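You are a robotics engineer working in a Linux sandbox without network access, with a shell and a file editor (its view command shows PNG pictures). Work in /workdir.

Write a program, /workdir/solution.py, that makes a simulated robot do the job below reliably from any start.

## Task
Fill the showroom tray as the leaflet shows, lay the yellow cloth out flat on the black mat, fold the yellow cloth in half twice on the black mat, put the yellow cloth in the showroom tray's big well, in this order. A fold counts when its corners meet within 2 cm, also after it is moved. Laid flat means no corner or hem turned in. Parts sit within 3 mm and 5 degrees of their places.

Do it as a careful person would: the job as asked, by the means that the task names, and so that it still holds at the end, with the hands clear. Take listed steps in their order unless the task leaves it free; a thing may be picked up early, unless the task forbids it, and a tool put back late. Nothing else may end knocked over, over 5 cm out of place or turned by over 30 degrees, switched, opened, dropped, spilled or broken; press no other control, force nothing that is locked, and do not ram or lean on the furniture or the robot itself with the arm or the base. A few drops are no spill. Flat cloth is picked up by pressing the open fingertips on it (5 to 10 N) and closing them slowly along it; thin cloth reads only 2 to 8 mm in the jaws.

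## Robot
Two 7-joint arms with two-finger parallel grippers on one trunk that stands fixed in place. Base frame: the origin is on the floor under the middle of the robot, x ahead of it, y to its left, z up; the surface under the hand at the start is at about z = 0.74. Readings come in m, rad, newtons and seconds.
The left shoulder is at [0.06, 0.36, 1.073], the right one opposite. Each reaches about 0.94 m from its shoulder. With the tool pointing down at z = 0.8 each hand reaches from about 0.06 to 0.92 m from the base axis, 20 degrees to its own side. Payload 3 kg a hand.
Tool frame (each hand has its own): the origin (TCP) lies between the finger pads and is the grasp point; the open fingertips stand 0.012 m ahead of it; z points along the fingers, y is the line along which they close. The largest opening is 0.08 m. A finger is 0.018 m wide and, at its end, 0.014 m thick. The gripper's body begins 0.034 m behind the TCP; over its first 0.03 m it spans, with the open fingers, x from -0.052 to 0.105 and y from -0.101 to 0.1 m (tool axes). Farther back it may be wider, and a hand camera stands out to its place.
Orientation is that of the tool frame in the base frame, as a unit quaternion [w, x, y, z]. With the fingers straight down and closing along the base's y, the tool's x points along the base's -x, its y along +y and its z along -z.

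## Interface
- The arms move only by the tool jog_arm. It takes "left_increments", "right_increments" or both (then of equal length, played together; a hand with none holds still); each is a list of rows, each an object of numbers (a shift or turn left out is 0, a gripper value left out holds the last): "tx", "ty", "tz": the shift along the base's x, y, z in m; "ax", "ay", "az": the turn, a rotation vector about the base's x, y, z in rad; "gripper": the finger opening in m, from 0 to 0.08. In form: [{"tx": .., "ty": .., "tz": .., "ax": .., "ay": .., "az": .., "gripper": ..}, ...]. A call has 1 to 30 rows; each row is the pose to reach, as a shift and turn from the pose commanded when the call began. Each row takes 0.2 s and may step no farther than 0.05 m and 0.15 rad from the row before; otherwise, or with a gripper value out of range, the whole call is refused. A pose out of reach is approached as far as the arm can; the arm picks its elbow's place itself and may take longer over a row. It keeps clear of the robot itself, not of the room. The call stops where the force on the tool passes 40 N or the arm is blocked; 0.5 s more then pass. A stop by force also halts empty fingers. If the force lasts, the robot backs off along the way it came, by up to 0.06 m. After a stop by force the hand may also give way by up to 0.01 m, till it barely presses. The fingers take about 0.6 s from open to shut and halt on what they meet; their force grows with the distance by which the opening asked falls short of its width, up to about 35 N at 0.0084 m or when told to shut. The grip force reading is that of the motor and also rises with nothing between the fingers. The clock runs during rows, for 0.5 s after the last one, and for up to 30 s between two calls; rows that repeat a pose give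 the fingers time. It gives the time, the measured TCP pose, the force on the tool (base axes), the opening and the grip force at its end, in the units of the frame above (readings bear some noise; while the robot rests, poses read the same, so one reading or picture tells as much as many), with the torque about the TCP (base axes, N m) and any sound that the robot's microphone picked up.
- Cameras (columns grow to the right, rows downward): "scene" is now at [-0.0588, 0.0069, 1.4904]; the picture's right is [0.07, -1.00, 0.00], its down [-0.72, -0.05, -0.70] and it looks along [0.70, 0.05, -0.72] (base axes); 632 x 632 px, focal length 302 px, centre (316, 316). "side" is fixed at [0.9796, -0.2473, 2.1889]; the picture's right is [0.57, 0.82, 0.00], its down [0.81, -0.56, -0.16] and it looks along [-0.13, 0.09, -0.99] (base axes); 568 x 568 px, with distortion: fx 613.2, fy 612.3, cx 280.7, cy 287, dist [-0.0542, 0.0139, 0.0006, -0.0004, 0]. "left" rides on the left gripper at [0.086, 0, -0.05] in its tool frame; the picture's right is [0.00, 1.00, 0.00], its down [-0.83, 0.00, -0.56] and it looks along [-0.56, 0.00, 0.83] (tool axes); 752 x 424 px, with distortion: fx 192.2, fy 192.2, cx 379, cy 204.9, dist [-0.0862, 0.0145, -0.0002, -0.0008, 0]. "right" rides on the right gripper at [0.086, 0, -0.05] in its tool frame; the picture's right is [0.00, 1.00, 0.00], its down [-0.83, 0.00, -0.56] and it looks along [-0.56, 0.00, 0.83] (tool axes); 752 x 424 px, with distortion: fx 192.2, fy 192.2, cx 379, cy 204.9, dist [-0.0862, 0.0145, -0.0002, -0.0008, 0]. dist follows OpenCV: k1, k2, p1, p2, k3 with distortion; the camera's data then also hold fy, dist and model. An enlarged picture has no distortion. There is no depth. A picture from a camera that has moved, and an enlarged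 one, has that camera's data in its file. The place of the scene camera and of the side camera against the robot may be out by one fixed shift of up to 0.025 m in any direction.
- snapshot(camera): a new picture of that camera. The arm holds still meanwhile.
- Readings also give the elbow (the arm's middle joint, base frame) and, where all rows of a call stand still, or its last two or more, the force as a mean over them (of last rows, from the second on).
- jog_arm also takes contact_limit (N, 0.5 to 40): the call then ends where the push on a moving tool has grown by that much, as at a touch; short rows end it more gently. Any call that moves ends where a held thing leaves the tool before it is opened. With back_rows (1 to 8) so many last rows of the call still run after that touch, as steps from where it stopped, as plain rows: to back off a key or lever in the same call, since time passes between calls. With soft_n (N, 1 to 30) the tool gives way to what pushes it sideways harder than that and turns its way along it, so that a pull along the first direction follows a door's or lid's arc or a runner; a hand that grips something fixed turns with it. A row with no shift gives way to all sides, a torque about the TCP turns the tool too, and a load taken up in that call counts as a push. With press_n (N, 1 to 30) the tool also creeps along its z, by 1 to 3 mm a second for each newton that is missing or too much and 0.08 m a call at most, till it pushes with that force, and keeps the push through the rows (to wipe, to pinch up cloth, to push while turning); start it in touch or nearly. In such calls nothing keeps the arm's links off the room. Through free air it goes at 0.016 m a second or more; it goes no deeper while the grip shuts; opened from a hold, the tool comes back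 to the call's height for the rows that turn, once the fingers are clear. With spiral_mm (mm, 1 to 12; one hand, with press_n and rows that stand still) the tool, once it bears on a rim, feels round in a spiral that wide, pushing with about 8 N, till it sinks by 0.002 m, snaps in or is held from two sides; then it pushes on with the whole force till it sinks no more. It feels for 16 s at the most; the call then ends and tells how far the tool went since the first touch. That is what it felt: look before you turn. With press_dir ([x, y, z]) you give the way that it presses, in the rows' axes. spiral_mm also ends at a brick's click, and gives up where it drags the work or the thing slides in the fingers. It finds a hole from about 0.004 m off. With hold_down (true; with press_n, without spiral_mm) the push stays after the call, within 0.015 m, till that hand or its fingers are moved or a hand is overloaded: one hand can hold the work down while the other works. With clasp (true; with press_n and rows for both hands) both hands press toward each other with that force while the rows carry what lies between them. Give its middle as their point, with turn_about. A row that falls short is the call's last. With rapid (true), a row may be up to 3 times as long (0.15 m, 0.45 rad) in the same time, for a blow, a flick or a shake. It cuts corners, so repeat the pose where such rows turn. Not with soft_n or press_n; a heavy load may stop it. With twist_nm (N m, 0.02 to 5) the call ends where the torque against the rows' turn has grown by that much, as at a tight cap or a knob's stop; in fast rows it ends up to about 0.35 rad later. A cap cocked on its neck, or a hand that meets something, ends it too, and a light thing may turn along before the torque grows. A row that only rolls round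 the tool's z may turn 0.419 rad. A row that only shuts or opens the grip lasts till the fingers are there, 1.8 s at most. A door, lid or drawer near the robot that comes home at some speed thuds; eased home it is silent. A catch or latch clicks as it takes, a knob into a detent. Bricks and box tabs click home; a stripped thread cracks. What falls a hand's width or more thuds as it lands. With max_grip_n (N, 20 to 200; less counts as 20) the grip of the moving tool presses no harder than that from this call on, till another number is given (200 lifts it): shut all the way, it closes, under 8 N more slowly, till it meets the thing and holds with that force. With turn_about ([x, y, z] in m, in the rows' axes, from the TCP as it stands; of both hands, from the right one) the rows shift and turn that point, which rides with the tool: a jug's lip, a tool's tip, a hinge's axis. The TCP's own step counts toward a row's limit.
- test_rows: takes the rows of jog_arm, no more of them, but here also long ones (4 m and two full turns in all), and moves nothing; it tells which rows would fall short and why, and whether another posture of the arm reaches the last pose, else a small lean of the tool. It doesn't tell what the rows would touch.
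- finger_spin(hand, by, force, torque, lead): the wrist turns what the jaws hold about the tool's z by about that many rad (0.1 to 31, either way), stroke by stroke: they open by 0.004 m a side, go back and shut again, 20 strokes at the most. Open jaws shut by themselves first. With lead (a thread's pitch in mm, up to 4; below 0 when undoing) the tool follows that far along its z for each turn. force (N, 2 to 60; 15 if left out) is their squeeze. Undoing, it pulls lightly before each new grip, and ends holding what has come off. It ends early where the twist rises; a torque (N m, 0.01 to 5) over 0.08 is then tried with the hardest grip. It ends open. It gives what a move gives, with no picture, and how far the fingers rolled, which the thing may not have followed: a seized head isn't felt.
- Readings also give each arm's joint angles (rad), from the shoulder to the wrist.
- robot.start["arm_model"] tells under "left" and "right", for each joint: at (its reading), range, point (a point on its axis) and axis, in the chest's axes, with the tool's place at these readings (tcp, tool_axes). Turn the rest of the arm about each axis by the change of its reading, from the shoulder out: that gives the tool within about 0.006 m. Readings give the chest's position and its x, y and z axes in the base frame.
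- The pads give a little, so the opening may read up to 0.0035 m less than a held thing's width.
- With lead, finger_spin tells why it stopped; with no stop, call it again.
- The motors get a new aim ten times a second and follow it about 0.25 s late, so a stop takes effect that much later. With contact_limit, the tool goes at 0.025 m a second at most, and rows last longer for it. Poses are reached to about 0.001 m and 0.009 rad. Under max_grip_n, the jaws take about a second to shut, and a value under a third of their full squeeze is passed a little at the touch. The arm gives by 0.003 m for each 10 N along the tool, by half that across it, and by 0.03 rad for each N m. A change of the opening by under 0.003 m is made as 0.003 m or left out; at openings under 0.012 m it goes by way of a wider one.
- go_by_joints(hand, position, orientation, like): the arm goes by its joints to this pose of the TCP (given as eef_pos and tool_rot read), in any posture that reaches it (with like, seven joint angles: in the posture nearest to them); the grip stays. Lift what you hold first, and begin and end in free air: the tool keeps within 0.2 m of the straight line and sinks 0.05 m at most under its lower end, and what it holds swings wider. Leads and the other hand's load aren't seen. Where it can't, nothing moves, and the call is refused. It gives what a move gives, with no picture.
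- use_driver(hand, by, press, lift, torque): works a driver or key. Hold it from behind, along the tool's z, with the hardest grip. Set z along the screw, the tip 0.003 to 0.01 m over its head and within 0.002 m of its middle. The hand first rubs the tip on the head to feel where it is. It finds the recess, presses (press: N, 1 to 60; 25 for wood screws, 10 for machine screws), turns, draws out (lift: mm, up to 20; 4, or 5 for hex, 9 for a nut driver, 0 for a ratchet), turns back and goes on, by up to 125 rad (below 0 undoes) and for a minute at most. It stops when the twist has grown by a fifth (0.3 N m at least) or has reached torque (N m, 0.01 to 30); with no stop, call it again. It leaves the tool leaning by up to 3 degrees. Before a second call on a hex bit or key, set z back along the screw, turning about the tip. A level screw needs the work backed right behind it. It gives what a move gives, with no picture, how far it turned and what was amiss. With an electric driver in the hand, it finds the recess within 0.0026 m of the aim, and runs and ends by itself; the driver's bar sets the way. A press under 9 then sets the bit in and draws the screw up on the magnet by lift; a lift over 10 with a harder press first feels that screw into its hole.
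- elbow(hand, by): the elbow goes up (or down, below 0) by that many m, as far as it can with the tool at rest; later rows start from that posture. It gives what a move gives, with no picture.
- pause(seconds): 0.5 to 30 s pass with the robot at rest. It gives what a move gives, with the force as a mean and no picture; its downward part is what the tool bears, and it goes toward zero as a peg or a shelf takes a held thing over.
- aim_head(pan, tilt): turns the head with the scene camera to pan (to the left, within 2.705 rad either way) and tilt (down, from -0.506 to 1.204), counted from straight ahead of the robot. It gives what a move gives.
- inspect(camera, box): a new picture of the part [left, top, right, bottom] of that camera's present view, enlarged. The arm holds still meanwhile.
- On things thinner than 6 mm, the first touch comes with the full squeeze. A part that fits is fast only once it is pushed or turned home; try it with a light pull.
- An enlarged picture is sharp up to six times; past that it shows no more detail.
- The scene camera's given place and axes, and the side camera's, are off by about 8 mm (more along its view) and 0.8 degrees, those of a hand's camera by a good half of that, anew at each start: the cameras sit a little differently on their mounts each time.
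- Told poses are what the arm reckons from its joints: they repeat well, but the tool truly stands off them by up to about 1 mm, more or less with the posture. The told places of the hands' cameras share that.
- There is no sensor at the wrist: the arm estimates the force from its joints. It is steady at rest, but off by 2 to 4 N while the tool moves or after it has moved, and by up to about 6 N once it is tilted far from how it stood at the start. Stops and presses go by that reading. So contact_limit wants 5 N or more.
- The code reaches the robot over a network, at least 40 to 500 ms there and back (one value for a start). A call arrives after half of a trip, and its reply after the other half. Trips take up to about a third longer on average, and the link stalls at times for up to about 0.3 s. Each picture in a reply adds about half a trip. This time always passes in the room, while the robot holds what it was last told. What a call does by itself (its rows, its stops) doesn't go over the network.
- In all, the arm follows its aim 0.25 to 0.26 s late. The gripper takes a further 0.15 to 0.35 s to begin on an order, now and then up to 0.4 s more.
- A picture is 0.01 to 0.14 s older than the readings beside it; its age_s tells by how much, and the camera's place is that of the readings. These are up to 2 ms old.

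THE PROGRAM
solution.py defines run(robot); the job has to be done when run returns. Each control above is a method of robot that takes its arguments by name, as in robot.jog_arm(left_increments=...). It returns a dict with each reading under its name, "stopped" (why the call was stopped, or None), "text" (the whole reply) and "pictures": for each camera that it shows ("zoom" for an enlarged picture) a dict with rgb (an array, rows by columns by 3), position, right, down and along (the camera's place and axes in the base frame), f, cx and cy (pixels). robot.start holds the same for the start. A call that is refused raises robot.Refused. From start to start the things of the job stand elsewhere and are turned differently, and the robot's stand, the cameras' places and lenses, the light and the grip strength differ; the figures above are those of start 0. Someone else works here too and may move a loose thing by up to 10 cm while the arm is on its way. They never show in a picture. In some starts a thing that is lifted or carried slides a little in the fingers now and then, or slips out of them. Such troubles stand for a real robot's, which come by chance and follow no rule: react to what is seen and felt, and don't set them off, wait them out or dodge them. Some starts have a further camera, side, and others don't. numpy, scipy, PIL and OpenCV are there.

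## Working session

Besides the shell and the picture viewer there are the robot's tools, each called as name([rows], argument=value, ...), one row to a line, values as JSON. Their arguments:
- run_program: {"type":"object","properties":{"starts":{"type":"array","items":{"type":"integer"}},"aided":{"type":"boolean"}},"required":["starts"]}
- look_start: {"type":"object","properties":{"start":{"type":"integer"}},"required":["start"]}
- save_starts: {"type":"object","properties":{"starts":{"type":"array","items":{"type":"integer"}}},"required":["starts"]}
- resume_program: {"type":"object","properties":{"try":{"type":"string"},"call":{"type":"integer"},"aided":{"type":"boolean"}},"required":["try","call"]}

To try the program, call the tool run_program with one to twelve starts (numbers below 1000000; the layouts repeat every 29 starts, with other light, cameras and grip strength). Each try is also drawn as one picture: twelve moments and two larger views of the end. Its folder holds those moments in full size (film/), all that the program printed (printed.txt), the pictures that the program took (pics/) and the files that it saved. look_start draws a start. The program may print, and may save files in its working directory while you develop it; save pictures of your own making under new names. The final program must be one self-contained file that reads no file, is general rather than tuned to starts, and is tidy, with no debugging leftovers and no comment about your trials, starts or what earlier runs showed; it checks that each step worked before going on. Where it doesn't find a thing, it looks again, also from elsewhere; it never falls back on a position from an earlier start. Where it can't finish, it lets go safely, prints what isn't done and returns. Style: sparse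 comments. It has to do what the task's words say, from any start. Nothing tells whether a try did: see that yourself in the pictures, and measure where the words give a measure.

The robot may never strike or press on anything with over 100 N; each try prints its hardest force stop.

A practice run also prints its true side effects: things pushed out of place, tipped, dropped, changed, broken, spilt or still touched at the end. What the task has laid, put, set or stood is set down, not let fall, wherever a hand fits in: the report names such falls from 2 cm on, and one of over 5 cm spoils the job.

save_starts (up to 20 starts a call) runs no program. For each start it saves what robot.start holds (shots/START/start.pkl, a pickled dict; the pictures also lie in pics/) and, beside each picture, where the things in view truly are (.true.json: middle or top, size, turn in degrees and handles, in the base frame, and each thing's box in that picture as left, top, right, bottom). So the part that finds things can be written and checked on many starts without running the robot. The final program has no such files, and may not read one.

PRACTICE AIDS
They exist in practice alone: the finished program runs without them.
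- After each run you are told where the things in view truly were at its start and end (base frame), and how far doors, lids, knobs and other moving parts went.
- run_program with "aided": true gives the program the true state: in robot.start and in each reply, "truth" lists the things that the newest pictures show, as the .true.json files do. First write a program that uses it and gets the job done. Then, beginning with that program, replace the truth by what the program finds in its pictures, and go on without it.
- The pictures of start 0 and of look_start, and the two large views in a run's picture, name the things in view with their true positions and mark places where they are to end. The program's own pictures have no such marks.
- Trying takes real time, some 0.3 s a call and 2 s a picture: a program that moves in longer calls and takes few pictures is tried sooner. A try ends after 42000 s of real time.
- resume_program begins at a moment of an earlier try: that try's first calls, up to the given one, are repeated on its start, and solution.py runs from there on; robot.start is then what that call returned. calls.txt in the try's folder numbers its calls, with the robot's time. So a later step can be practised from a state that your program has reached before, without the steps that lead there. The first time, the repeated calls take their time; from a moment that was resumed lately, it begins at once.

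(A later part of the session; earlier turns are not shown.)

```bash
cd /workdir; sed -n '/TRAY FILLED/,$p' runs/121_start236/log.txt | grep -E "LOOK|MEET|uncurl|fold_once|split|taut|fetch [lr]" | sed -E 's/ at \[[^]]*\]//; s/diag \[[^]]*\] //; s/\| open [0-9.]+ //' | cut -c1-220 | head -150
```

```text
725 LOOK f0 30% sides [ 64 211  74 237] dent 5 bulge 37 short 102 flaws [] gaps [ 89 126 157  85 214  67] top 0.805
758 LOOK f0 32% sides [ 64 282  20 260] dent 11 bulge 48 short 5 flaws [] gaps [121 153 140 145 271  66] top 0.787
784   taut 0.302 0.14 0.44
810 LOOK f0 56% sides [ 80 321 231 245] dent 14 bulge 17 short 128 flaws [] gaps [228 246 201 161 361 140] top 0.768
847   taut 0.183 0.196 0.42
875 LOOK f0 51% sides [168 249 233 145] dent 23 bulge 26 short 112 flaws [] gaps [183 252  99 226 290 153] top 0.768
904 LOOK f0 53% sides [174 260 232 143] dent 27 bulge 30 short 107 flaws [] gaps [185 253  93 236 297 162] top 0.768
932   taut 0.075 0.208 0.38
960 LOOK f0 44% sides [115 156 190 221] dent 18 bulge 42 short 130 flaws [] gaps [184  84 138 236 213 208] top 0.788
992   taut 0.277 0.152 0.39
1024 LOOK f0 49% sides [ 22 345  23 346] dent 0 bulge 152 short 134 flaws [] gaps [170 236 207 166 121 328] top 0.769
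1056   taut 0.209 0.204 0.61
1081 LOOK f0 70% sides [233 264 161 247] dent 30 bulge 20 short 66 flaws [] gaps [141 253 197 249 297 305] top 0.777
1103   taut 0.201 0.216 0.7
1130 LOOK f0 70% sides [193 274 157 264] dent 8 bulge 11 short 84 flaws [] gaps [187 268 207 264 323 337] top 0.755
1152 LOOK f0 103% sides [276 276 246 267] dent 3 bulge 22 short 16 flaws [11, 7, 49, 10] gaps [230 249 272 266 380 335] top 0.755 [[551, 346, 747], [781, 341, 743], [840, 99, 748], [569, 81, 744]]
1180   taut 0.214 0.216 0.77
1206 LOOK f0 88% sides [227 275 216 272] dent 4 bulge 18 short 40 flaws [] gaps [167 259 187 257 328 296] top 0.76
1230   taut 0.218 0.248 0.83
1259 LOOK f0 78% sides [156 274 219 269] dent 20 bulge 22 short 64 flaws [] gaps [186 257 141 245 323 272] top 0.768
1287   taut 0.205 0.2 0.68
1314 LOOK f0 71% sides [172 268 196 258] dent 1 bulge 16 short 84 flaws [] gaps [223 251 198 265 332 328] top 0.756
1336 LOOK f0 103% sides [266 268 272 261] dent 2 bulge 11 short 8 flaws [12, 9, 9, 30] gaps [259 258 263 263 382 354] top 0.758 [[838, 328, 743], [580, 335, 758], [548, 79, 743], [811, 67, 751]]
1336  > uncurl
1372 LOOK f0 105% sides [266 268 271 268] dent 1 bulge 9 short 4 flaws [15, 9, 11, 23] gaps [266 266 261 264 383 364] top 0.755 [[833, 335, 743], [568, 348, 755], [545, 83, 742], [806, 73, 752]]
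1389 LOOK f0 104% sides [270 269 265 267] dent 2 bulge 9 short 7 flaws [10, 7, 10, 29] gaps [262 263 262 263 382 360] top 0.756 [[850, 340, 743], [589, 353, 756], [560, 92, 743], [822, 79, 752]]
1413   taut 0.215 0.208 0.74
1438 LOOK f0 86% sides [207 271 234 269] dent 3 bulge 8 short 49 flaws [] gaps [202 255 170 267 320 320] top 0.772
1464   taut 0.216 0.22 0.79
1493 LOOK f0 76% sides [195 272 193 268] dent 2 bulge 7 short 70 flaws [] gaps [215 270 205 267 350 332] top 0.749
1515 LOOK f0 105% sides [275 276 260 269] dent 3 bulge 11 short 7 flaws [14, 8, 24, 10] gaps [252 263 270 269 385 361] top 0.754 [[563, 343, 745], [815, 328, 742], [829, 65, 748], [559, 74, 743]]
1515  > uncurl
1544 LOOK f0 108% sides [276 280 262 273] dent 3 bulge 17 short 5 flaws [11, 9, 34, 9] gaps [260 260 271 271 387 364] top 0.749 [[564, 346, 745], [823, 327, 743], [832, 67, 749], [561, 75, 743]]
1571   taut 0.215 0.22 0.76
1597 LOOK f0 88% sides [228 278 216 269] dent 7 bulge 15 short 37 flaws [] gaps [177 261 187 265 336 303] top 0.757
1625   taut 0.209 0.216 0.77
1651 LOOK f0 76% sides [197 275 193 267] dent 1 bulge 10 short 72 flaws [] gaps [217 259 206 271 345 332] top 0.748
1674 LOOK f0 105% sides [273 272 262 272] dent 2 bulge 12 short 7 flaws [7, 8, 14, 30] gaps [260 259 268 268 385 360] top 0.754 [[833, 345, 743], [574, 330, 753], [562, 71, 747], [830, 77, 747]]
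1674  > uncurl
1710 LOOK f0 106% sides [267 274 264 275] dent 2 bulge 10 short 5 flaws [12, 9, 13, 27] gaps [262 263 265 270 385 364] top 0.755 [[816, 362, 743], [555, 346, 754], [550, 83, 743], [815, 92, 747]]
1743 LOOK f0 104% sides [269 270 268 259] dent 2 bulge 14 short 10 flaws [10, 11, 10, 37] gaps [257 261 269 268 385 361] top 0.751 [[776, 303, 744], [520, 281, 751], [515, 20, 741], [784, 35, 746]]
1762 LOOK f0 104% sides [270 270 275 258] dent 2 bulge 14 short 9 flaws [10, 10, 10, 34] gaps [262 260 270 267 386 362] top 0.754 [[839, 302, 743], [579, 276, 754], [580, 16, 743], [849, 35, 745]]
1794   taut 0.208 0.224 0.79
1820 LOOK f0 88% sides [218 271 236 272] dent 4 bulge 9 short 43 flaws [] gaps [204 253 186 271 333 320] top 0.765
1849   taut 0.218 0.216 0.77
1876 LOOK f0 76% sides [197 276 179 266] dent 2 bulge 14 short 72 flaws [] gaps [199 255 210 263 345 314] top 0.749
1898 LOOK f0 105% sides [274 275 259 269] dent 2 bulge 12 short 8 flaws [13, 10, 31, 8] gaps [253 257 271 266 383 356] top 0.751 [[563, 342, 747], [815, 325, 743], [832, 69, 748], [561, 76, 743]]
1898  > uncurl
1927 LOOK f0 107% sides [275 280 260 270] dent 2 bulge 16 short 7 flaws [11, 9, 36, 11] gaps [259 260 270 268 385 362] top 0.749 [[564, 344, 747], [822, 328, 743], [832, 68, 748], [562, 76, 743]]
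1953   taut 0.219 0.22 0.8
1979 LOOK f0 90% sides [227 279 234 260] dent 3 bulge 14 short 40 flaws [] gaps [180 262 188 269 336 310] top 0.752
2008   taut 0.232 0.236 0.82
2034 LOOK f0 85% sides [229 274 208 260] dent 6 bulge 15 short 48 flaws [] gaps [170 262 215 261 319 327] top 0.777
2059   taut 0.206 0.212 0.74
2089 LOOK f0 75% sides [189 273 192 268] dent 4 bulge 9 short 74 flaws [] gaps [214 255 196 262 333 325] top 0.762
2110 LOOK f0 104% sides [268 271 258 271] dent 3 bulge 15 short 7 flaws [13, 13, 15, 32] gaps [258 257 258 261 376 354] top 0.761 [[831, 335, 743], [573, 329, 751], [562, 72, 744], [819, 75, 761]]
2110  > uncurl
2146 LOOK f0 106% sides [268 270 272 272] dent 3 bulge 9 short 3 flaws [15, 12, 14, 16] gaps [270 270 254 262 378 368] top 0.762 [[831, 337, 743], [561, 342, 747], [562, 72, 743], [815, 76, 762]]
2146  > fold_once
2244   turn -0.3795231397678392 [-0.0592 -0.0347] split 9
2281 LOOK f2 28% sides [153 142 124 135] dent 6 bulge 12 short 129 flaws [] gaps [16  9  4 14 16  5] top 0.782 [[564, 137, 746], [578, 132, 753], [577, 128, 745], [577, 131, 748]]
2290 MEET 21 true 16
2322 LOOK f2 26% sides [147 141 119 127] dent 1 bulge 14 short 3 flaws [] gaps [16 14  7 17 22  7] top 0.775 [[468, 168, 725], [477, 161, 736], [484, 153, 727], [480, 157, 731]]
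2391 LOOK f2 27% sides [136 150 132 117] dent 3 bulge 14 short 2 flaws [] gaps [13 11  7 17 21  6] top 0.778 [[696, -255, 752], [700, -267, 748], [702, -275, 756], [699, -272, 751]]
2396 MEET 25 true 21
2396   fetch right [ 0.6871 -0.3796]
2452 LOOK f0 39% sides [ 82 269  61 246] dent 11 bulge 51 short 119 flaws [] gaps [181  74 225  84 245 180] top 0.787
2482   taut 0.235 0.104 0.35
2512 LOOK f0 44% sides [115 295  97 240] dent 10 bulge 30 short 4 flaws [] gaps [248  70 232  99 288 176] top 0.769
2542   taut 0.168 0.132 0.35
2569 LOOK f0 44% sides [120 266  88 249] dent 11 bulge 53 short 9 flaws [] gaps [187 185 247  61 306 138] top 0.768
2569   fetch left [0.7192 0.0334]
2628 LOOK f0 38% sides [113 190  83 249] dent 6 bulge 38 short 127 flaws [] gaps [201 110 145  81 157 228] top 0.787
2660   taut 0.262 0.18 0.52
2686 LOOK f0 63% sides [130 226 214 260] dent 10 bulge 34 short 88 flaws [] gaps [174 179 256 108 190 282] top 0.783
2714   taut 0.215 0.22 0.76
2743 LOOK f0 74% sides [190 261 192 265] dent 0 bulge 12 short 73 flaws [] gaps [254 205 265 210 333 330] top 0.761
2764 LOOK f0 104% sides [268 260 268 271] dent 1 bulge 12 short 8 flaws [7, 20, 23, 16] gaps [254 260 266 264 373 364] top 0.759 [[820, 80, 743], [817, 333, 759], [558, 345, 743], [556, 79, 753]]
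2764  > fold_once
2866   turn -0.32262954241382397 [-0.0602 -0.0355] split 1
2913 LOOK f2 28% sides [141 138 127 136] dent 0 bulge 10 short 130 flaws [] gaps [13 13  7  4  6 17] top 0.772 [[577, 126, 744], [588, 132, 746], [575, 130, 748], [573, 125, 743]]
2923 MEET 11 true 17
2957 LOOK f2 26% sides [134 140 124 129] dent 0 bulge 10 short 135 flaws [] gaps [10 15 20  7 14 15] top 0.768 [[489, 149, 729], [494, 156, 734], [480, 154, 738], [491, 147, 723]]
3027 LOOK f2 25% sides [138 138 121 111] dent 1 bulge 14 short 131 flaws [] gaps [ 7 14 18  5 14  9] top 0.773 [[697, -280, 757], [690, -279, 757], [697, -267, 753], [697, -283, 761]]
3033 MEET 26 true 18
3033   fetch right [ 0.6859 -0.3819]
3090 LOOK f0 49% sides [111 231 136 200] dent 17 bulge 44 short 116 flaws [] gaps [103 169  70 209 169 232] top 0.784
3124   taut 0.176 0.152 0.38
3159 LOOK f0 44% sides [201 254 148 124] dent 19 bulge 14 short 121 flaws [] gaps [181 114  69 247 251 160] top 0.774
3192   taut 0.186 0.196 0.43
3218 LOOK f0 48% sides [207 273  97 174] dent 17 bulge 22 short 107 flaws [] gaps [200 211  46 256 264 238] top 0.784
3218   fetch left [ 0.8154 -0.0736]
3264 LOOK f0 39% sides [ 68 318  31 347] dent 3 bulge 57 short 11 flaws [] gaps [197 170 169 175 343  57] top 0.771
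3288   taut 0.102 0.224 0.51
3315 LOOK f0 48% sides [200 193 213 172] dent 47 bulge 20 short 84 flaws [] gaps [137 185 159 188 289 171] top 0.774
3348   taut 0.131 0.196 0.53
3375 LOOK f0 59% sides [169 231 183 232] dent 20 bulge 19 short 81 flaws [] gaps [172 212 128 202 293 207] top 0.774
3401   taut 0.175 0.2 0.64
3427 LOOK f0 73% sides [198 266 185 269] dent 26 bulge 24 short 64 flaws [] gaps [151 235 167 262 330 252] top 0.765
3459   taut 0.211 0.212 0.68
3485 LOOK f0 70% sides [199 270 157 257] dent 5 bulge 19 short 82 flaws [] gaps [189 244 206 255 337 298] top 0.758
3507 LOOK f0 102% sides [276 270 244 267] dent 4 bulge 17 short 18 flaws [19, 9, 48, 11] gaps [242 247 268 264 378 343] top 0.757 [[554, 334, 745], [796, 319, 743], [828, 74, 757], [560, 70, 743]]
3507  > uncurl
3537 LOOK f0 106% sides [276 262 268 269] dent 2 bulge 16 short 10 flaws [14, 13, 45, 12] gaps [253 253 268 266 379 356] top 0.756 [[556, 337, 745], [809, 329, 743], [831, 77, 756], [563, 71, 743]]
3567   taut 0.215 0.22 0.78
3592 LOOK f0 89% sides [234 276 226 263] dent 3 bulge 10 short 38 flaws [] gaps [183 264 196 270 336 319] top 0.755
3625   taut 0.22 0.24 0.82
3651 LOOK f0 96% sides [262 261 242 263] dent 10 bulge 10 short 22 flaws [] gaps [237 263 257 257 366 350] top 0.761
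3676   taut 0.209 0.212 0.78
3705 LOOK f0 75% sides [186 272 193 266] dent 0 bulge 12 short 76 flaws [] gaps [222 258 192 267 334 331] top 0.756
3728 LOOK f0 104% sides [265 270 270 263] dent 0 bulge 9 short 4 flaws [15, 18, 10, 22] gaps [266 260 257 264 381 359] top 0.756 [[830, 342, 744], [564, 331, 751], [562, 71, 743], [819, 79, 756]]
3728  > fold_once
3828   turn -0.3468918531244557 [-0.0598 -0.0361] split 17
3879 LOOK f2 28% sides [153 139 125 133] dent 6 bulge 8 short 131 flaws [] gaps [21 14  5 17 18  9] top 0.787 [[565, 140, 748], [585, 137, 754], [577, 127, 749], [579, 131, 750]]
3941 LOOK f0 25% sides [126 132  96 142] dent 16 bulge 27 short 9 flaws [] gaps [ 37  96 114  85  90 121] top 0.824
3978   taut 0.246 0.144 0.33
4018 LOOK f0 46% sides [ 35 296  94 317] dent 8 bulge 104 short 130 flaws [] gaps [176 207 241  94 319  85] top 0.781
4018   fetch right [ 0.8195 -0.0905]
4068 LOOK f0 31% sides [ 39 309  27 307] dent 9 bulge 57 short 18 flaws [] gaps [131 163 201 111 292  56] top 0.781
4101   taut 0.321 0.14 0.37
4133 LOOK f0 53% sides [ 29 349 245 239] dent 16 bulge 29 short 130 flaws [] gaps [179 200 244 255 354 109] top 0.765
4161 LOOK f0 59% sides [270  86 280 234] dent 16 bulge 35 short 116 flaws [] gaps [170 186 247 267 339 140] top 0.767
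4188   taut 0.209 0.196 0.45
4223 LOOK f0 59% sides [229 270 173 185] dent 30 bulge 12 short 95 flaws [] gaps [170 154 242 192 318 172] top 0.776
4258   taut 0.116 0.228 0.65
4285 LOOK f0 70% sides [209 201 267 250] dent 33 bulge 20 short 57 flaws [] gaps [175 258 245 168 338 247] top 0.771
```

```bash
cd /workdir; wc -l src/*.py; grep -n "^def \|^class \|^    def " src/e_cloth.py
```

```text
   338 src/a_core.py
   467 src/b_see.py
   315 src/c_room.py
   531 src/d_tray.py
   723 src/e_cloth.py
    41 src/f_main.py
  2415 total
11:class Outline:
17:    def __init__(self, view, z, middle):
44:    def stretch(self, first, last):
47:    def bends(self, reach, least):
52:    def tip(self, view, k):
66:    def edge_point(self, direction, start=None):
71:    def against_square(self):
86:    def foothold(self, direction):
96:def top_corner(view, corner, out):
108:def front_edge(view, mat, table):
130:class Hands:
133:    def __init__(self, room):
138:    def toe(self, arm, spot, yaw, pitches):
147:    def held(self, grips, middle, rise, tilt=0 * UP):
159:    def fits(self, poses):
164:    def grips(self, arms):
171:    def turned(grips, by):
174:    def rise(self, arms, by=0.1):
177:    def withdraw(self):
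188:    def approach(self, poses, opening):
200:    def land(self, poses, force):
212:    def jaws(self, arms, openings, shift=0 * UP, **options):
219:    def press(self, arms, openings):
222:    def rub(self, arm, *shifts):
226:    def shut(self, arms):
233:    def pinch(self, poses, toward=None):
252:    def holds(arm):
255:    def let_go(self, arms):
260:    def carry(self, grips, *place, **options):
275:    def put_down(self, arms):
285:    def lay(self, grips, end, way, length, tilt):
290:    def follow(self, grips, origin, way, *path):
294:    def clamp(self, spot):
310:    def hoist(self, arms, rise, aside=0.0):
319:    def unclamp(self, arms, way, stroke=0.0):
336:    def slide(self, spot, opening, shift):
348:class Folder(Hands):
349:    def __init__(self, room):
360:    def view_of(self, spot):
371:    def look(self):
388:    def hanging(self, middle, rise):
398:    def pairs(self, cloth):
417:    def stance(self, spots):
428:    def choose(self, cloth):
439:    def spread(self, cloth):
480:    def move(self, cloth, shift):
488:    def fetch(self, cloth):
515:    def uncurl(self, cloth, k):
535:    def fold_once(self, cloth):
562:    def take_end(self, grips):
590:    def lying_corner(self, arm, near, outward):
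603:    def fold_again(self, grips, corner, length):
623:    def shove(self, cloth, by):
635:    def loose_corner(self, cloth):
641:    def stow(self, cloth, corner):
657:    def measures(cloth, side, short, long, dent, bulge):
661:    def corners_meet(self, cloth, k, limit):
673:    def on_mat(self, cloth):
676:    def in_well(self, cloth):
680:    def finish(self):
699:    def work_on(self, cloth):
```

```bash
cd /workdir; sed -n 1,350p src/e_cloth.py
```

```text
# ---------------------------------------------------------------- seeing the cloth

SIDE, CELL, FRINGE = 0.27, 0.001, 0.002
AHEAD, LEFT = np.eye(2)
Tip = collections.namedtuple('Tip', 'pos inward merit index')
Nook = collections.namedtuple('Nook', 'pos out flaw')  # where two hems would meet, and how badly the cloth falls short there


class Outline:
    """The rim of the yellow area that a view shows at this height, anticlockwise in steps of a millimetre.

    Its corners are the outermost points near right, far right, far left and near left.
    """

    def __init__(self, view, z, middle):
        grid = mesh(middle - 0.33, middle + 0.33, CELL)
        pixels = view.project(np.dstack([grid, np.full(grid.shape[:2], z)]))
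        shown = view.sees(pixels, 1) & (sample(hand_mask(view), pixels) == 0)
        mask = ((sample(tint(view, 'yellow'), pixels) > 0.5) & shown).astype(np.uint8)
        mask = cv2.morphologyEx(mask, cv2.MORPH_CLOSE, np.ones((3, 3), np.uint8))
        rims = cv2.findContours(mask, cv2.RETR_EXTERNAL, cv2.CHAIN_APPROX_NONE)[0]
        rim = max(rims, key=cv2.contourArea, default=np.zeros((1, 1, 2), np.int32))
        self.arm, self.z, self.area = view.camera.arm, z, cv2.contourArea(rim) * CELL ** 2
        self.found = self.area > 0.004
        if not self.found:
            return
        self.middle = grid[cv2.drawContours(0 * mask, [rim], 0, 1, cv2.FILLED) > 0].mean(0)
        self.whole = ndimage.binary_erosion(shown, iterations=3)[rim[:, 0, 1], rim[:, 0, 0]].mean() > 0.98
        loop = grid[rim[:, 0, 1], rim[:, 0, 0]][np.arange(-1, len(rim))]
        run = np.r_[0, np.cumsum(np.linalg.norm(np.diff(ndimage.gaussian_filter1d(loop, 1, axis=0), axis=0), axis=1))]
        self.points = np.stack([np.interp(np.arange(0, run[-1], CELL), run, loop[:, k]) for k in range(2)], -1)
        self.tips = [self.tip(view, k) for k in self.bends(14, 0.5)]
        axis = along(wrap(math.radians(cv2.minAreaRect((self.points / CELL).astype(np.float32))[2]), QUARTER))
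        self.corners = np.array([self.points[np.argmax(self.points @ (ahead * axis + left * perp(axis)))]
                                 for ahead, left in ((-1, -1), (1, -1), (1, 1), (-1, 1))])
        hems = np.roll(self.corners, -1, axis=0) - self.corners
        depth = np.min([(self.points - a) @ perp(unit(hem)) for a, hem in zip(self.corners, hems)], axis=0)
        self.sides, self.dent, self.bulge = np.linalg.norm(hems, axis=1), depth.max(), -depth.min()
        self.across = unit(hems[1] - hems[3])
        self.ahead = -perp(self.across)

    def stretch(self, first, last):
        return self.points[np.arange(first, last + 1) % len(self.points)]

    def bends(self, reach, least):
        back, ahead = (np.roll(self.points, n, axis=0) - self.points for n in (reach, -reach))
        turn = np.arctan2(ahead[:, 0] * back[:, 1] - ahead[:, 1] * back[:, 0], -(ahead * back).sum(1))
        return np.flatnonzero((turn > least) & (turn == ndimage.maximum_filter1d(turn, 2 * reach - 3, mode='wrap')))

    def tip(self, view, k):
        """A bend of the rim, with a merit that tells how much it looks like one of the cloth's own corners."""
        sides, rough = [], 0.0
        for points in (self.stretch(k + 3, k + 28), self.stretch(k - 28, k - 3)):
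            _, spread, axes = np.linalg.svd(points - points.mean(0))
            sides.append(axes[0] * np.sign(axes[0] @ (points.mean(0) - self.points[k])))
            rough += spread[1] / 5
        blunt = math.acos(np.clip(sides[0] @ sides[1], -1, 1)) - QUARTER
        patch = self.points[k] + lattice(*[np.linspace(0.006, 0.036, 11)] * 2) @ np.array(sides)
        light = sample(cv2.blur(view.rgb[..., 0], (3, 3)), view.project(np.c_[patch, np.full(len(patch), self.z)]))
        shade = light.std() / max(light.mean(), 1)
        merit = math.exp(-(blunt / (0.5 if blunt > 0 else 1.0)) ** 2 - (rough / 0.004) ** 2 - (shade / 0.12) ** 2)
        return Tip(self.points[k], unit(sides[0] + sides[1]), merit, k)

    def edge_point(self, direction, start=None):
        """Where a line from the middle leaves the cloth in this direction."""
        offsets = self.points - (self.middle if start is None else start)
        return self.points[np.argmax(offsets @ direction - 30 * np.abs(offsets @ perp(direction)))] - FRINGE * direction

    def against_square(self):
        """How far the rim lies inside the flat cloth that fits it best, and how it fills each corner of that."""
        half, nooks = SIDE / 2 + 0.0005, []
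        place = optimize.least_squares(lambda p: rim_distance((self.points - p[:2]) @ rot_z(p[2])[:2, :2], (half, half), 0),
                                       [*self.middle, heading(self.ahead)], loss='cauchy', f_scale=0.002).x
        for k in range(4):
            axes = rot_z(place[2] + (k + 2) * QUARTER)[:2, :2]
            inside = half - (self.points - place[:2]) @ axes
            far = np.linalg.norm(inside, axis=1)
            near = inside[far < far.min() + 0.05]
            depth = (near - near.min(0)) @ unit([1, 1])
            blunt = np.ptp(near[depth < depth.min() + 0.006] @ unit([1, -1]))
            nooks.append(Nook(place[:2] + axes @ (half - near.min(0)), axes @ unit([1, 1]), far.min() + depth.min() + blunt / 4))
        return -rim_distance(inside - half, (half, half), 0).min(), nooks

    def foothold(self, direction):
        """A spot far out in this direction, and an opening, at which both fingertips stand well on the cloth."""
        rim = self.points.astype(np.float32)
        for opening, ahead in itertools.product((0.07, 0.04, 0.01), np.arange(0.2, -0.01, -0.005)):
            spot, aside = self.middle + ahead * direction, (opening / 2 + 0.007) * perp(direction)
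            if all(cv2.pointPolygonTest(rim, tuple(map(float, tip)), True) > 0.02 for tip in (spot - aside, spot + aside)):
                break
        return spot, opening


def top_corner(view, corner, out):
    """The corner of a packet's top layer, which is the smooth area that the first hem bounds."""
    grid = corner[:2] + mesh((-0.05, -0.04), (0.015, 0.04), CELL / 4) @ np.array([out, perp(out)])
    pixels = view.project(np.dstack([grid, np.full(grid.shape[:2], corner[2])]))
    yellow = sample(tint(view, 'yellow'), pixels) > 0.5
    slope = ndimage.gaussian_gradient_magnitude(np.log(sample(view.rgb, pixels).sum(-1) + 10.0), 1.2)
    inside = np.s_[:40, 120:200]
    areas = ndimage.label(ndimage.binary_opening(yellow & (slope < 0.012 + 2.5 * np.median(slope[inside])), iterations=3))[0]
    top = grid[areas == 1 + np.bincount(areas[inside].ravel(), minlength=2)[1:].argmax()]
    return max(top, key=out.dot, default=grid[0, 0])


def front_edge(view, mat, table):
    """How far ahead the table begins: at the first big change of colour on this side of the mat."""
    grid = mesh(mat.pos[:2] - [MAT.half[0] + 0.15, 0.15], mat.pos[:2] + [-MAT.half[0] - 0.012, 0.15], 0.002)[::-1]
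    pixels = view.project(np.dstack([grid, np.full(grid.shape[:2], table)]))
    colours = sample(view.rgb, pixels).astype(float)
    clear = view.sees(pixels, 1) & (sample(hand_mask(view), pixels) == 0) & (sample(tint(view, 'yellow'), pixels) < 0.1)
    clear &= clear[:5].all(0)
    change = np.linalg.norm(colours - np.median(colours[:5], axis=0), axis=-1)
    steps = np.flatnonzero((((change > 35) & clear).sum(1) > 0.6 * clear.sum(1)) & (clear.sum(1) > 15))
    return [grid[step, 0, 0] for step in steps[:1]]


# ---------------------------------------------------------------- handling the cloth

SPLAY = 0.28  # by which hands that work side by side lean apart
LEVEL = np.array([0, -1.5, 0])  # the tilt that points the fingers ahead
CLAMP = np.array([-QUARTER, -SPLAY, 0])  # the right hand's angles before that tilt
WAY_IN = (0.035, 0.07, 0.16, 0), (0.045, 0.07, 0.14, 0.5), (0.045, 0.06, 0.11, 1), (0.045, 0.015, -0.007, 1), (0, 0, -0.007, 1)
PLOUGH = (0, 0.002), (0.01, 0.002), (0.028, 0.008), (0.04, 0.005), (0.05, 0.002)
PACKET_OVER = 0.036  # how far the packet's corners hang over the table's edge to be clamped


class Hands:
    """Moves with cloth in the fingers. A grip is the fingertips' offset from the held middle, and the hand's angles."""

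    def __init__(self, room):
        self.room, self.rig = room, room.rig
        self.surface, self.push = room.mat.pos[2], 0
        self.bench = np.array([room.mat.pos[0] - 0.05, max(0.03, room.tray.pos[1] + 0.27)])

    def toe(self, arm, spot, yaw, pitches):
        """The pose with the fingertips' lowest edge on this spot, at the first of these pitches in reach."""
        for pitch in pitches:
            toe = tool_rot([yaw, pitch, 0]) @ [-0.009 * np.sign(pitch), 0, TIP]
            pose = arm.unwrap(np.r_[at(spot, self.surface + 0.001) - toe, yaw, pitch, 0])
            if min(arm.slack([pose, raised(pose, 0.05)])) > 0.008:
                return pose
        return None

    def held(self, grips, middle, rise, tilt=0 * UP):
        """Poses for these grips; a hand leans toward its shoulder as far as it must to get there."""
        poses = {}
        for arm, (offset, angles) in grips.items():
            point, axis = at(middle + offset, self.surface + rise), at(perp(along(arm.azimuth(middle + offset))), 0)
            for lean in np.arange(0, 0.31 + min(3 * rise, 0.4) + max(tilt @ axis, 0), 0.05):
                rot = rot_vec(-lean * axis) @ rot_vec(tilt) @ tool_rot(angles)
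                poses[arm] = np.r_[point - TIP * rot[:, 2], tool_angles(rot, angles[0])]
                if arm.slack(poses[arm]) > 0.015:
                    break
        return poses

    def fits(self, poses):
        return all(pose is not None and arm.slack(pose) > 0.005 and
                   min(self.room.gaps(arm, raised(pose, 0.004), 0.04, self.room.parts).values()) > 0
                   for arm, pose in poses.items())

    def grips(self, arms):
        """The held middle and the grips, as the hands stand."""
        tips = {arm: (arm.pos + TIP * arm.rot[:, 2])[:2] for arm in arms}
        middle = np.mean(list(tips.values()), axis=0)
        return middle, {arm: (tips[arm] - middle, arm.angles.copy()) for arm in arms}

    @staticmethod
    def turned(grips, by):
        return {arm: (rot_z(by)[:2, :2] @ offset, angles + [by, 0, 0]) for arm, (offset, angles) in grips.items()}

    def rise(self, arms, by=0.1):
        return self.rig.go({arm: [raised(arm.pose, min(by, 0.02)), raised(arm.pose, by)] for arm in arms}, speed=0.1)

    def withdraw(self):
        """Bring both hands up and well apart."""
        rig = self.rig
        low = [arm for arm in rig.arms if arm.pos[2] < self.surface + 0.1]
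        if low:
            self.rise(low)
        line = (rig.left.pos - rig.right.pos)[:2]
        if line[1] < 0.3:
            rig.go({arm: [moved(arm.pose, arm.side * (0.02 * unit(line) + aside * LEFT), aside / 5) for aside in (0, 0.12)]
                    for arm in rig.arms})

    def approach(self, poses, opening):
        """Bring the open hands over these poses; tell whether they got there."""
        room, rig = self.room, self.rig
        self.withdraw()
        for arm in rig.arms:
            if arm not in poses:
                room.park(arm)
        for arm, pose in poses.items():
            if not room.travel(arm, moved(pose, arm.side * 0.12 * LEFT * (len(poses) - 1), 0.13), opening):
                return False
        return rig.go({arm: [raised(pose, 0.06)] for arm, pose in poses.items()}, opening=opening)

    def land(self, poses, force):
        """Press the fingertips down with this force, over and above what the arms read in free air."""
        if not self.rig.go({arm: [raised(pose, 0.006)] for arm, pose in poses.items()}, speed=0.07):
            return False
        self.push = force + float(np.clip(max(arm.read('ft_force')[2] for arm in poses), 0, 5))
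        for _ in range(3):
            self.press(poses, [next(iter(poses)).opening] * 5)
            note('landed', self.push, poses)
            if min(arm.read('ft_force')[2] for arm in poses) > self.push - 2.5:
                break
        return not self.rig.last['stopped']

    def jaws(self, arms, openings, shift=0 * UP, **options):
        rows = [dict(zip(('gripper', 'tx', 'ty', 'tz'), map(float, (opening, *(shift * k / len(openings))))))
                for k, opening in enumerate(openings, 1)]
        for arm in arms:
            arm.opening = float(openings[-1])
        return self.rig.jog(dict.fromkeys(arms, rows), max_grip_n=200, **options)

    def press(self, arms, openings):
        return self.jaws(arms, openings, press_n=self.push, press_dir=[0, 0, -1])

    def rub(self, arm, *shifts):
        """Move the landed fingertips slowly along, pressing."""
        return arm.go(*[moved(arm.pose, shift) for shift in shifts], speed=0.025, press_n=self.push, press_dir=[0, 0, -1])

    def shut(self, arms):
        """Close the landed fingers slowly, and lift them clear."""
        if self.press(arms, np.r_[np.arange(next(iter(arms)).opening, 0, -0.005)[1:], 0, 0, 0])['stopped']:
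            self.press(arms, [0] * 4)
        self.rise(arms, 0.012)
        note('pinched', *[arm.width for arm in arms])

    def pinch(self, poses, toward=None):
        """Gather the top layer between the fingertips; a hand that misses tries again, a little toward that point."""
        empty, opening = poses, 0.04
        if not self.approach(poses, opening):
            return False
        for force in (5.5, 7.5, 9):
            if not self.land(empty, force):
                break
            self.shut(empty)
            empty = {arm: pose if toward is None else moved(pose, 0.012 * unit(toward - pose[:2]))
                     for arm, pose in empty.items() if not self.holds(arm)}
            if not empty:
                return True
            for arm in empty:
                arm.grip(opening)
        self.let_go(poses)
        return False

    @staticmethod
    def holds(arm):
        return 0.0008 < arm.width < 0.02

    def let_go(self, arms):
        self.jaws(arms, np.maximum((0.012, 0.02, 0.025, 0.025, 0.025), max(arm.opening for arm in arms)))
        self.rise(arms, 0.05)
        self.rig.go({arm: [raised(arm.pose, 0.05)] for arm in arms}, speed=0.05, opening=0.08)

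    def carry(self, grips, *place, **options):
        """Take the held cloth to this middle, rise and tilt; if that fails, put it down."""
        poses = self.held(grips, *place)
        for _ in range(3):
            self.rig.go({arm: [pose] for arm, pose in poses.items()}, **options)
            if not all(map(self.holds, grips)):
                break
            if 'contact_limit' in options or all(norm(arm.pos - pose[:3]) < 0.015 for arm, pose in poses.items()):
                return True
            if not any(arm.lost for arm in grips):
                break
        note('carry failed', self.rig.last['stopped'], *[arm.width for arm in grips])
        self.put_down(list(grips))
        return False

    def put_down(self, arms):
        """Feel the way down to the free part of the table with whatever is still held, and let go."""
        if any(map(self.holds, arms)):
            middle = self.grips(arms)[0]
            shift, drop = np.maximum(self.bench - middle, (-1, 0)), self.surface + 0.05 - min(arm.pos[2] for arm in arms)
            lift = (0.25 + drop) * (self.room.off_tray(middle) < 0.05)
            for step in (at(0 * shift, lift), at(shift + 0.04 * AHEAD, 0), at(-0.12 * AHEAD, drop - lift)):
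                self.rig.go({arm: [arm.pose + np.r_[step, 0, 0, 0]] for arm in arms}, speed=0.05, contact_limit=12)
        self.let_go(arms)

    def lay(self, grips, end, way, length, tilt):
        """Lay the hanging cloth out behind the hands, which go that way to the end."""
        return self.follow(grips, end, way, (-length - 0.04, length + 0.01, tilt), (0.03 - length, length - 0.025, tilt),
                           (-0.025, 0.022, tilt / 2), (0, 0.009, 0))

    def follow(self, grips, origin, way, *path):
        """Carry the cloth through these steps: distance that way from the origin, rise, and tilt of the hands."""
        return all(self.carry(grips, origin + ahead * way, rise, tilt * at(perp(way), 0), speed=0.08) for ahead, rise, tilt in path)

    def clamp(self, spot):
        """Take all layers that overhang the table's edge here between the level fingers of the right hand."""
        arm, brink = self.rig.right, np.array([self.room.front - 0.003, spot[1]])
        way_in = [self.held({arm: (-np.array(short), CLAMP)}, brink, rise, tilt * LEVEL)[arm] for *short, rise, tilt in WAY_IN]
        if arm.go(*way_in[:-1], speed=0.12, opening=0.08) and arm.go(way_in[-1], speed=0.04, contact_limit=12):
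            note('open', self)
            # The lower finger draws back as it rises, so that it lifts the drooping corners without turning them under.
            self.jaws([arm], np.linspace(0.075, 0.02, 12), at(spot - brink, 0.008))
            self.jaws([arm], (0.015, 0.01, 0.005, 0, 0, 0))
            note('open', self)
            if self.holds(arm):
                return True
        arm.grip(0.08)
        arm.go(*[pose for pose in way_in[-2::-1] if pose[2] > arm.pos[2] - 0.02], speed=0.12)
        return False

    def hoist(self, arms, rise, aside=0.0):
        """Lift the clamped cloth, and turn the right hand's fingers down on the way; tell the held middle and the grips."""
        (middle, grips), right = self.grips(arms), self.rig.right
        for ahead, up, tilt in ((0.01, 0.05, 1), (0.06, 0.12, 0.5), (0.1, rise, 0)):
            grips[right] = grips[right][0], tool_angles(rot_vec(tilt * LEVEL) @ tool_rot(CLAMP), CLAMP[0])
            if not self.carry(grips, middle + [ahead, aside * (1 - tilt) ** 3], up, speed=0.07):
                return middle, None
        return middle, grips

    def unclamp(self, arms, way, stroke=0.0):
        """Let go so that the clamped flap falls that way, pat it down, and stroke its upper layers out this far."""
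        right = self.rig.right
        flap = moved(right.pose, 0.018 * way, -0.004)
        self.jaws(arms, (0.012, 0.02, 0.03, 0.03, 0.03))
        note('open', self)
        self.rig.go({arm: [moved(arm.pose, ahead * way * (arm is right), up) for ahead, up in ((0.015, 0.01), (0.035, 0.05))]
                     for arm in arms}, speed=0.04)
        note('open', self)
        self.rig.go({arm: [raised(flap, 0.054) if arm is right else moved(arm.pose, 0.04 * LEFT)] for arm in arms}, speed=0.04, opening=0)
        self.land({right: flap}, 4)
        note('open', self)
        if stroke:
            self.rub(right, stroke * way)
        right.go(raised(right.pose, 0.05), speed=0.05)
        self.jaws(arms, [0.08])

    def slide(self, spot, opening, shift):
        """Draw the cloth along under the open fingertips."""
        for pitch, arm, turn in itertools.product((0, 0.15, 0.3, 0.45, 0.6), self.rig.arms, (0, math.pi)):
            start, end = (self.toe(arm, p, heading(shift) + turn, [pitch]) for p in (spot, spot + shift + 0.008 * unit(shift)))
            if self.fits({arm: start}) and self.fits({arm: end}) and abs(start[3] - end[3]) < 1:
                if not (self.approach({arm: start}, opening) and self.land({arm: start}, 4.5)):
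                    return False
                self.rub(arm, shift + 0.008 * unit(shift), shift)
                return self.rise([arm], 0.06)
        return False


class Folder(Hands):
    def __init__(self, room):
        super().__init__(room)
```

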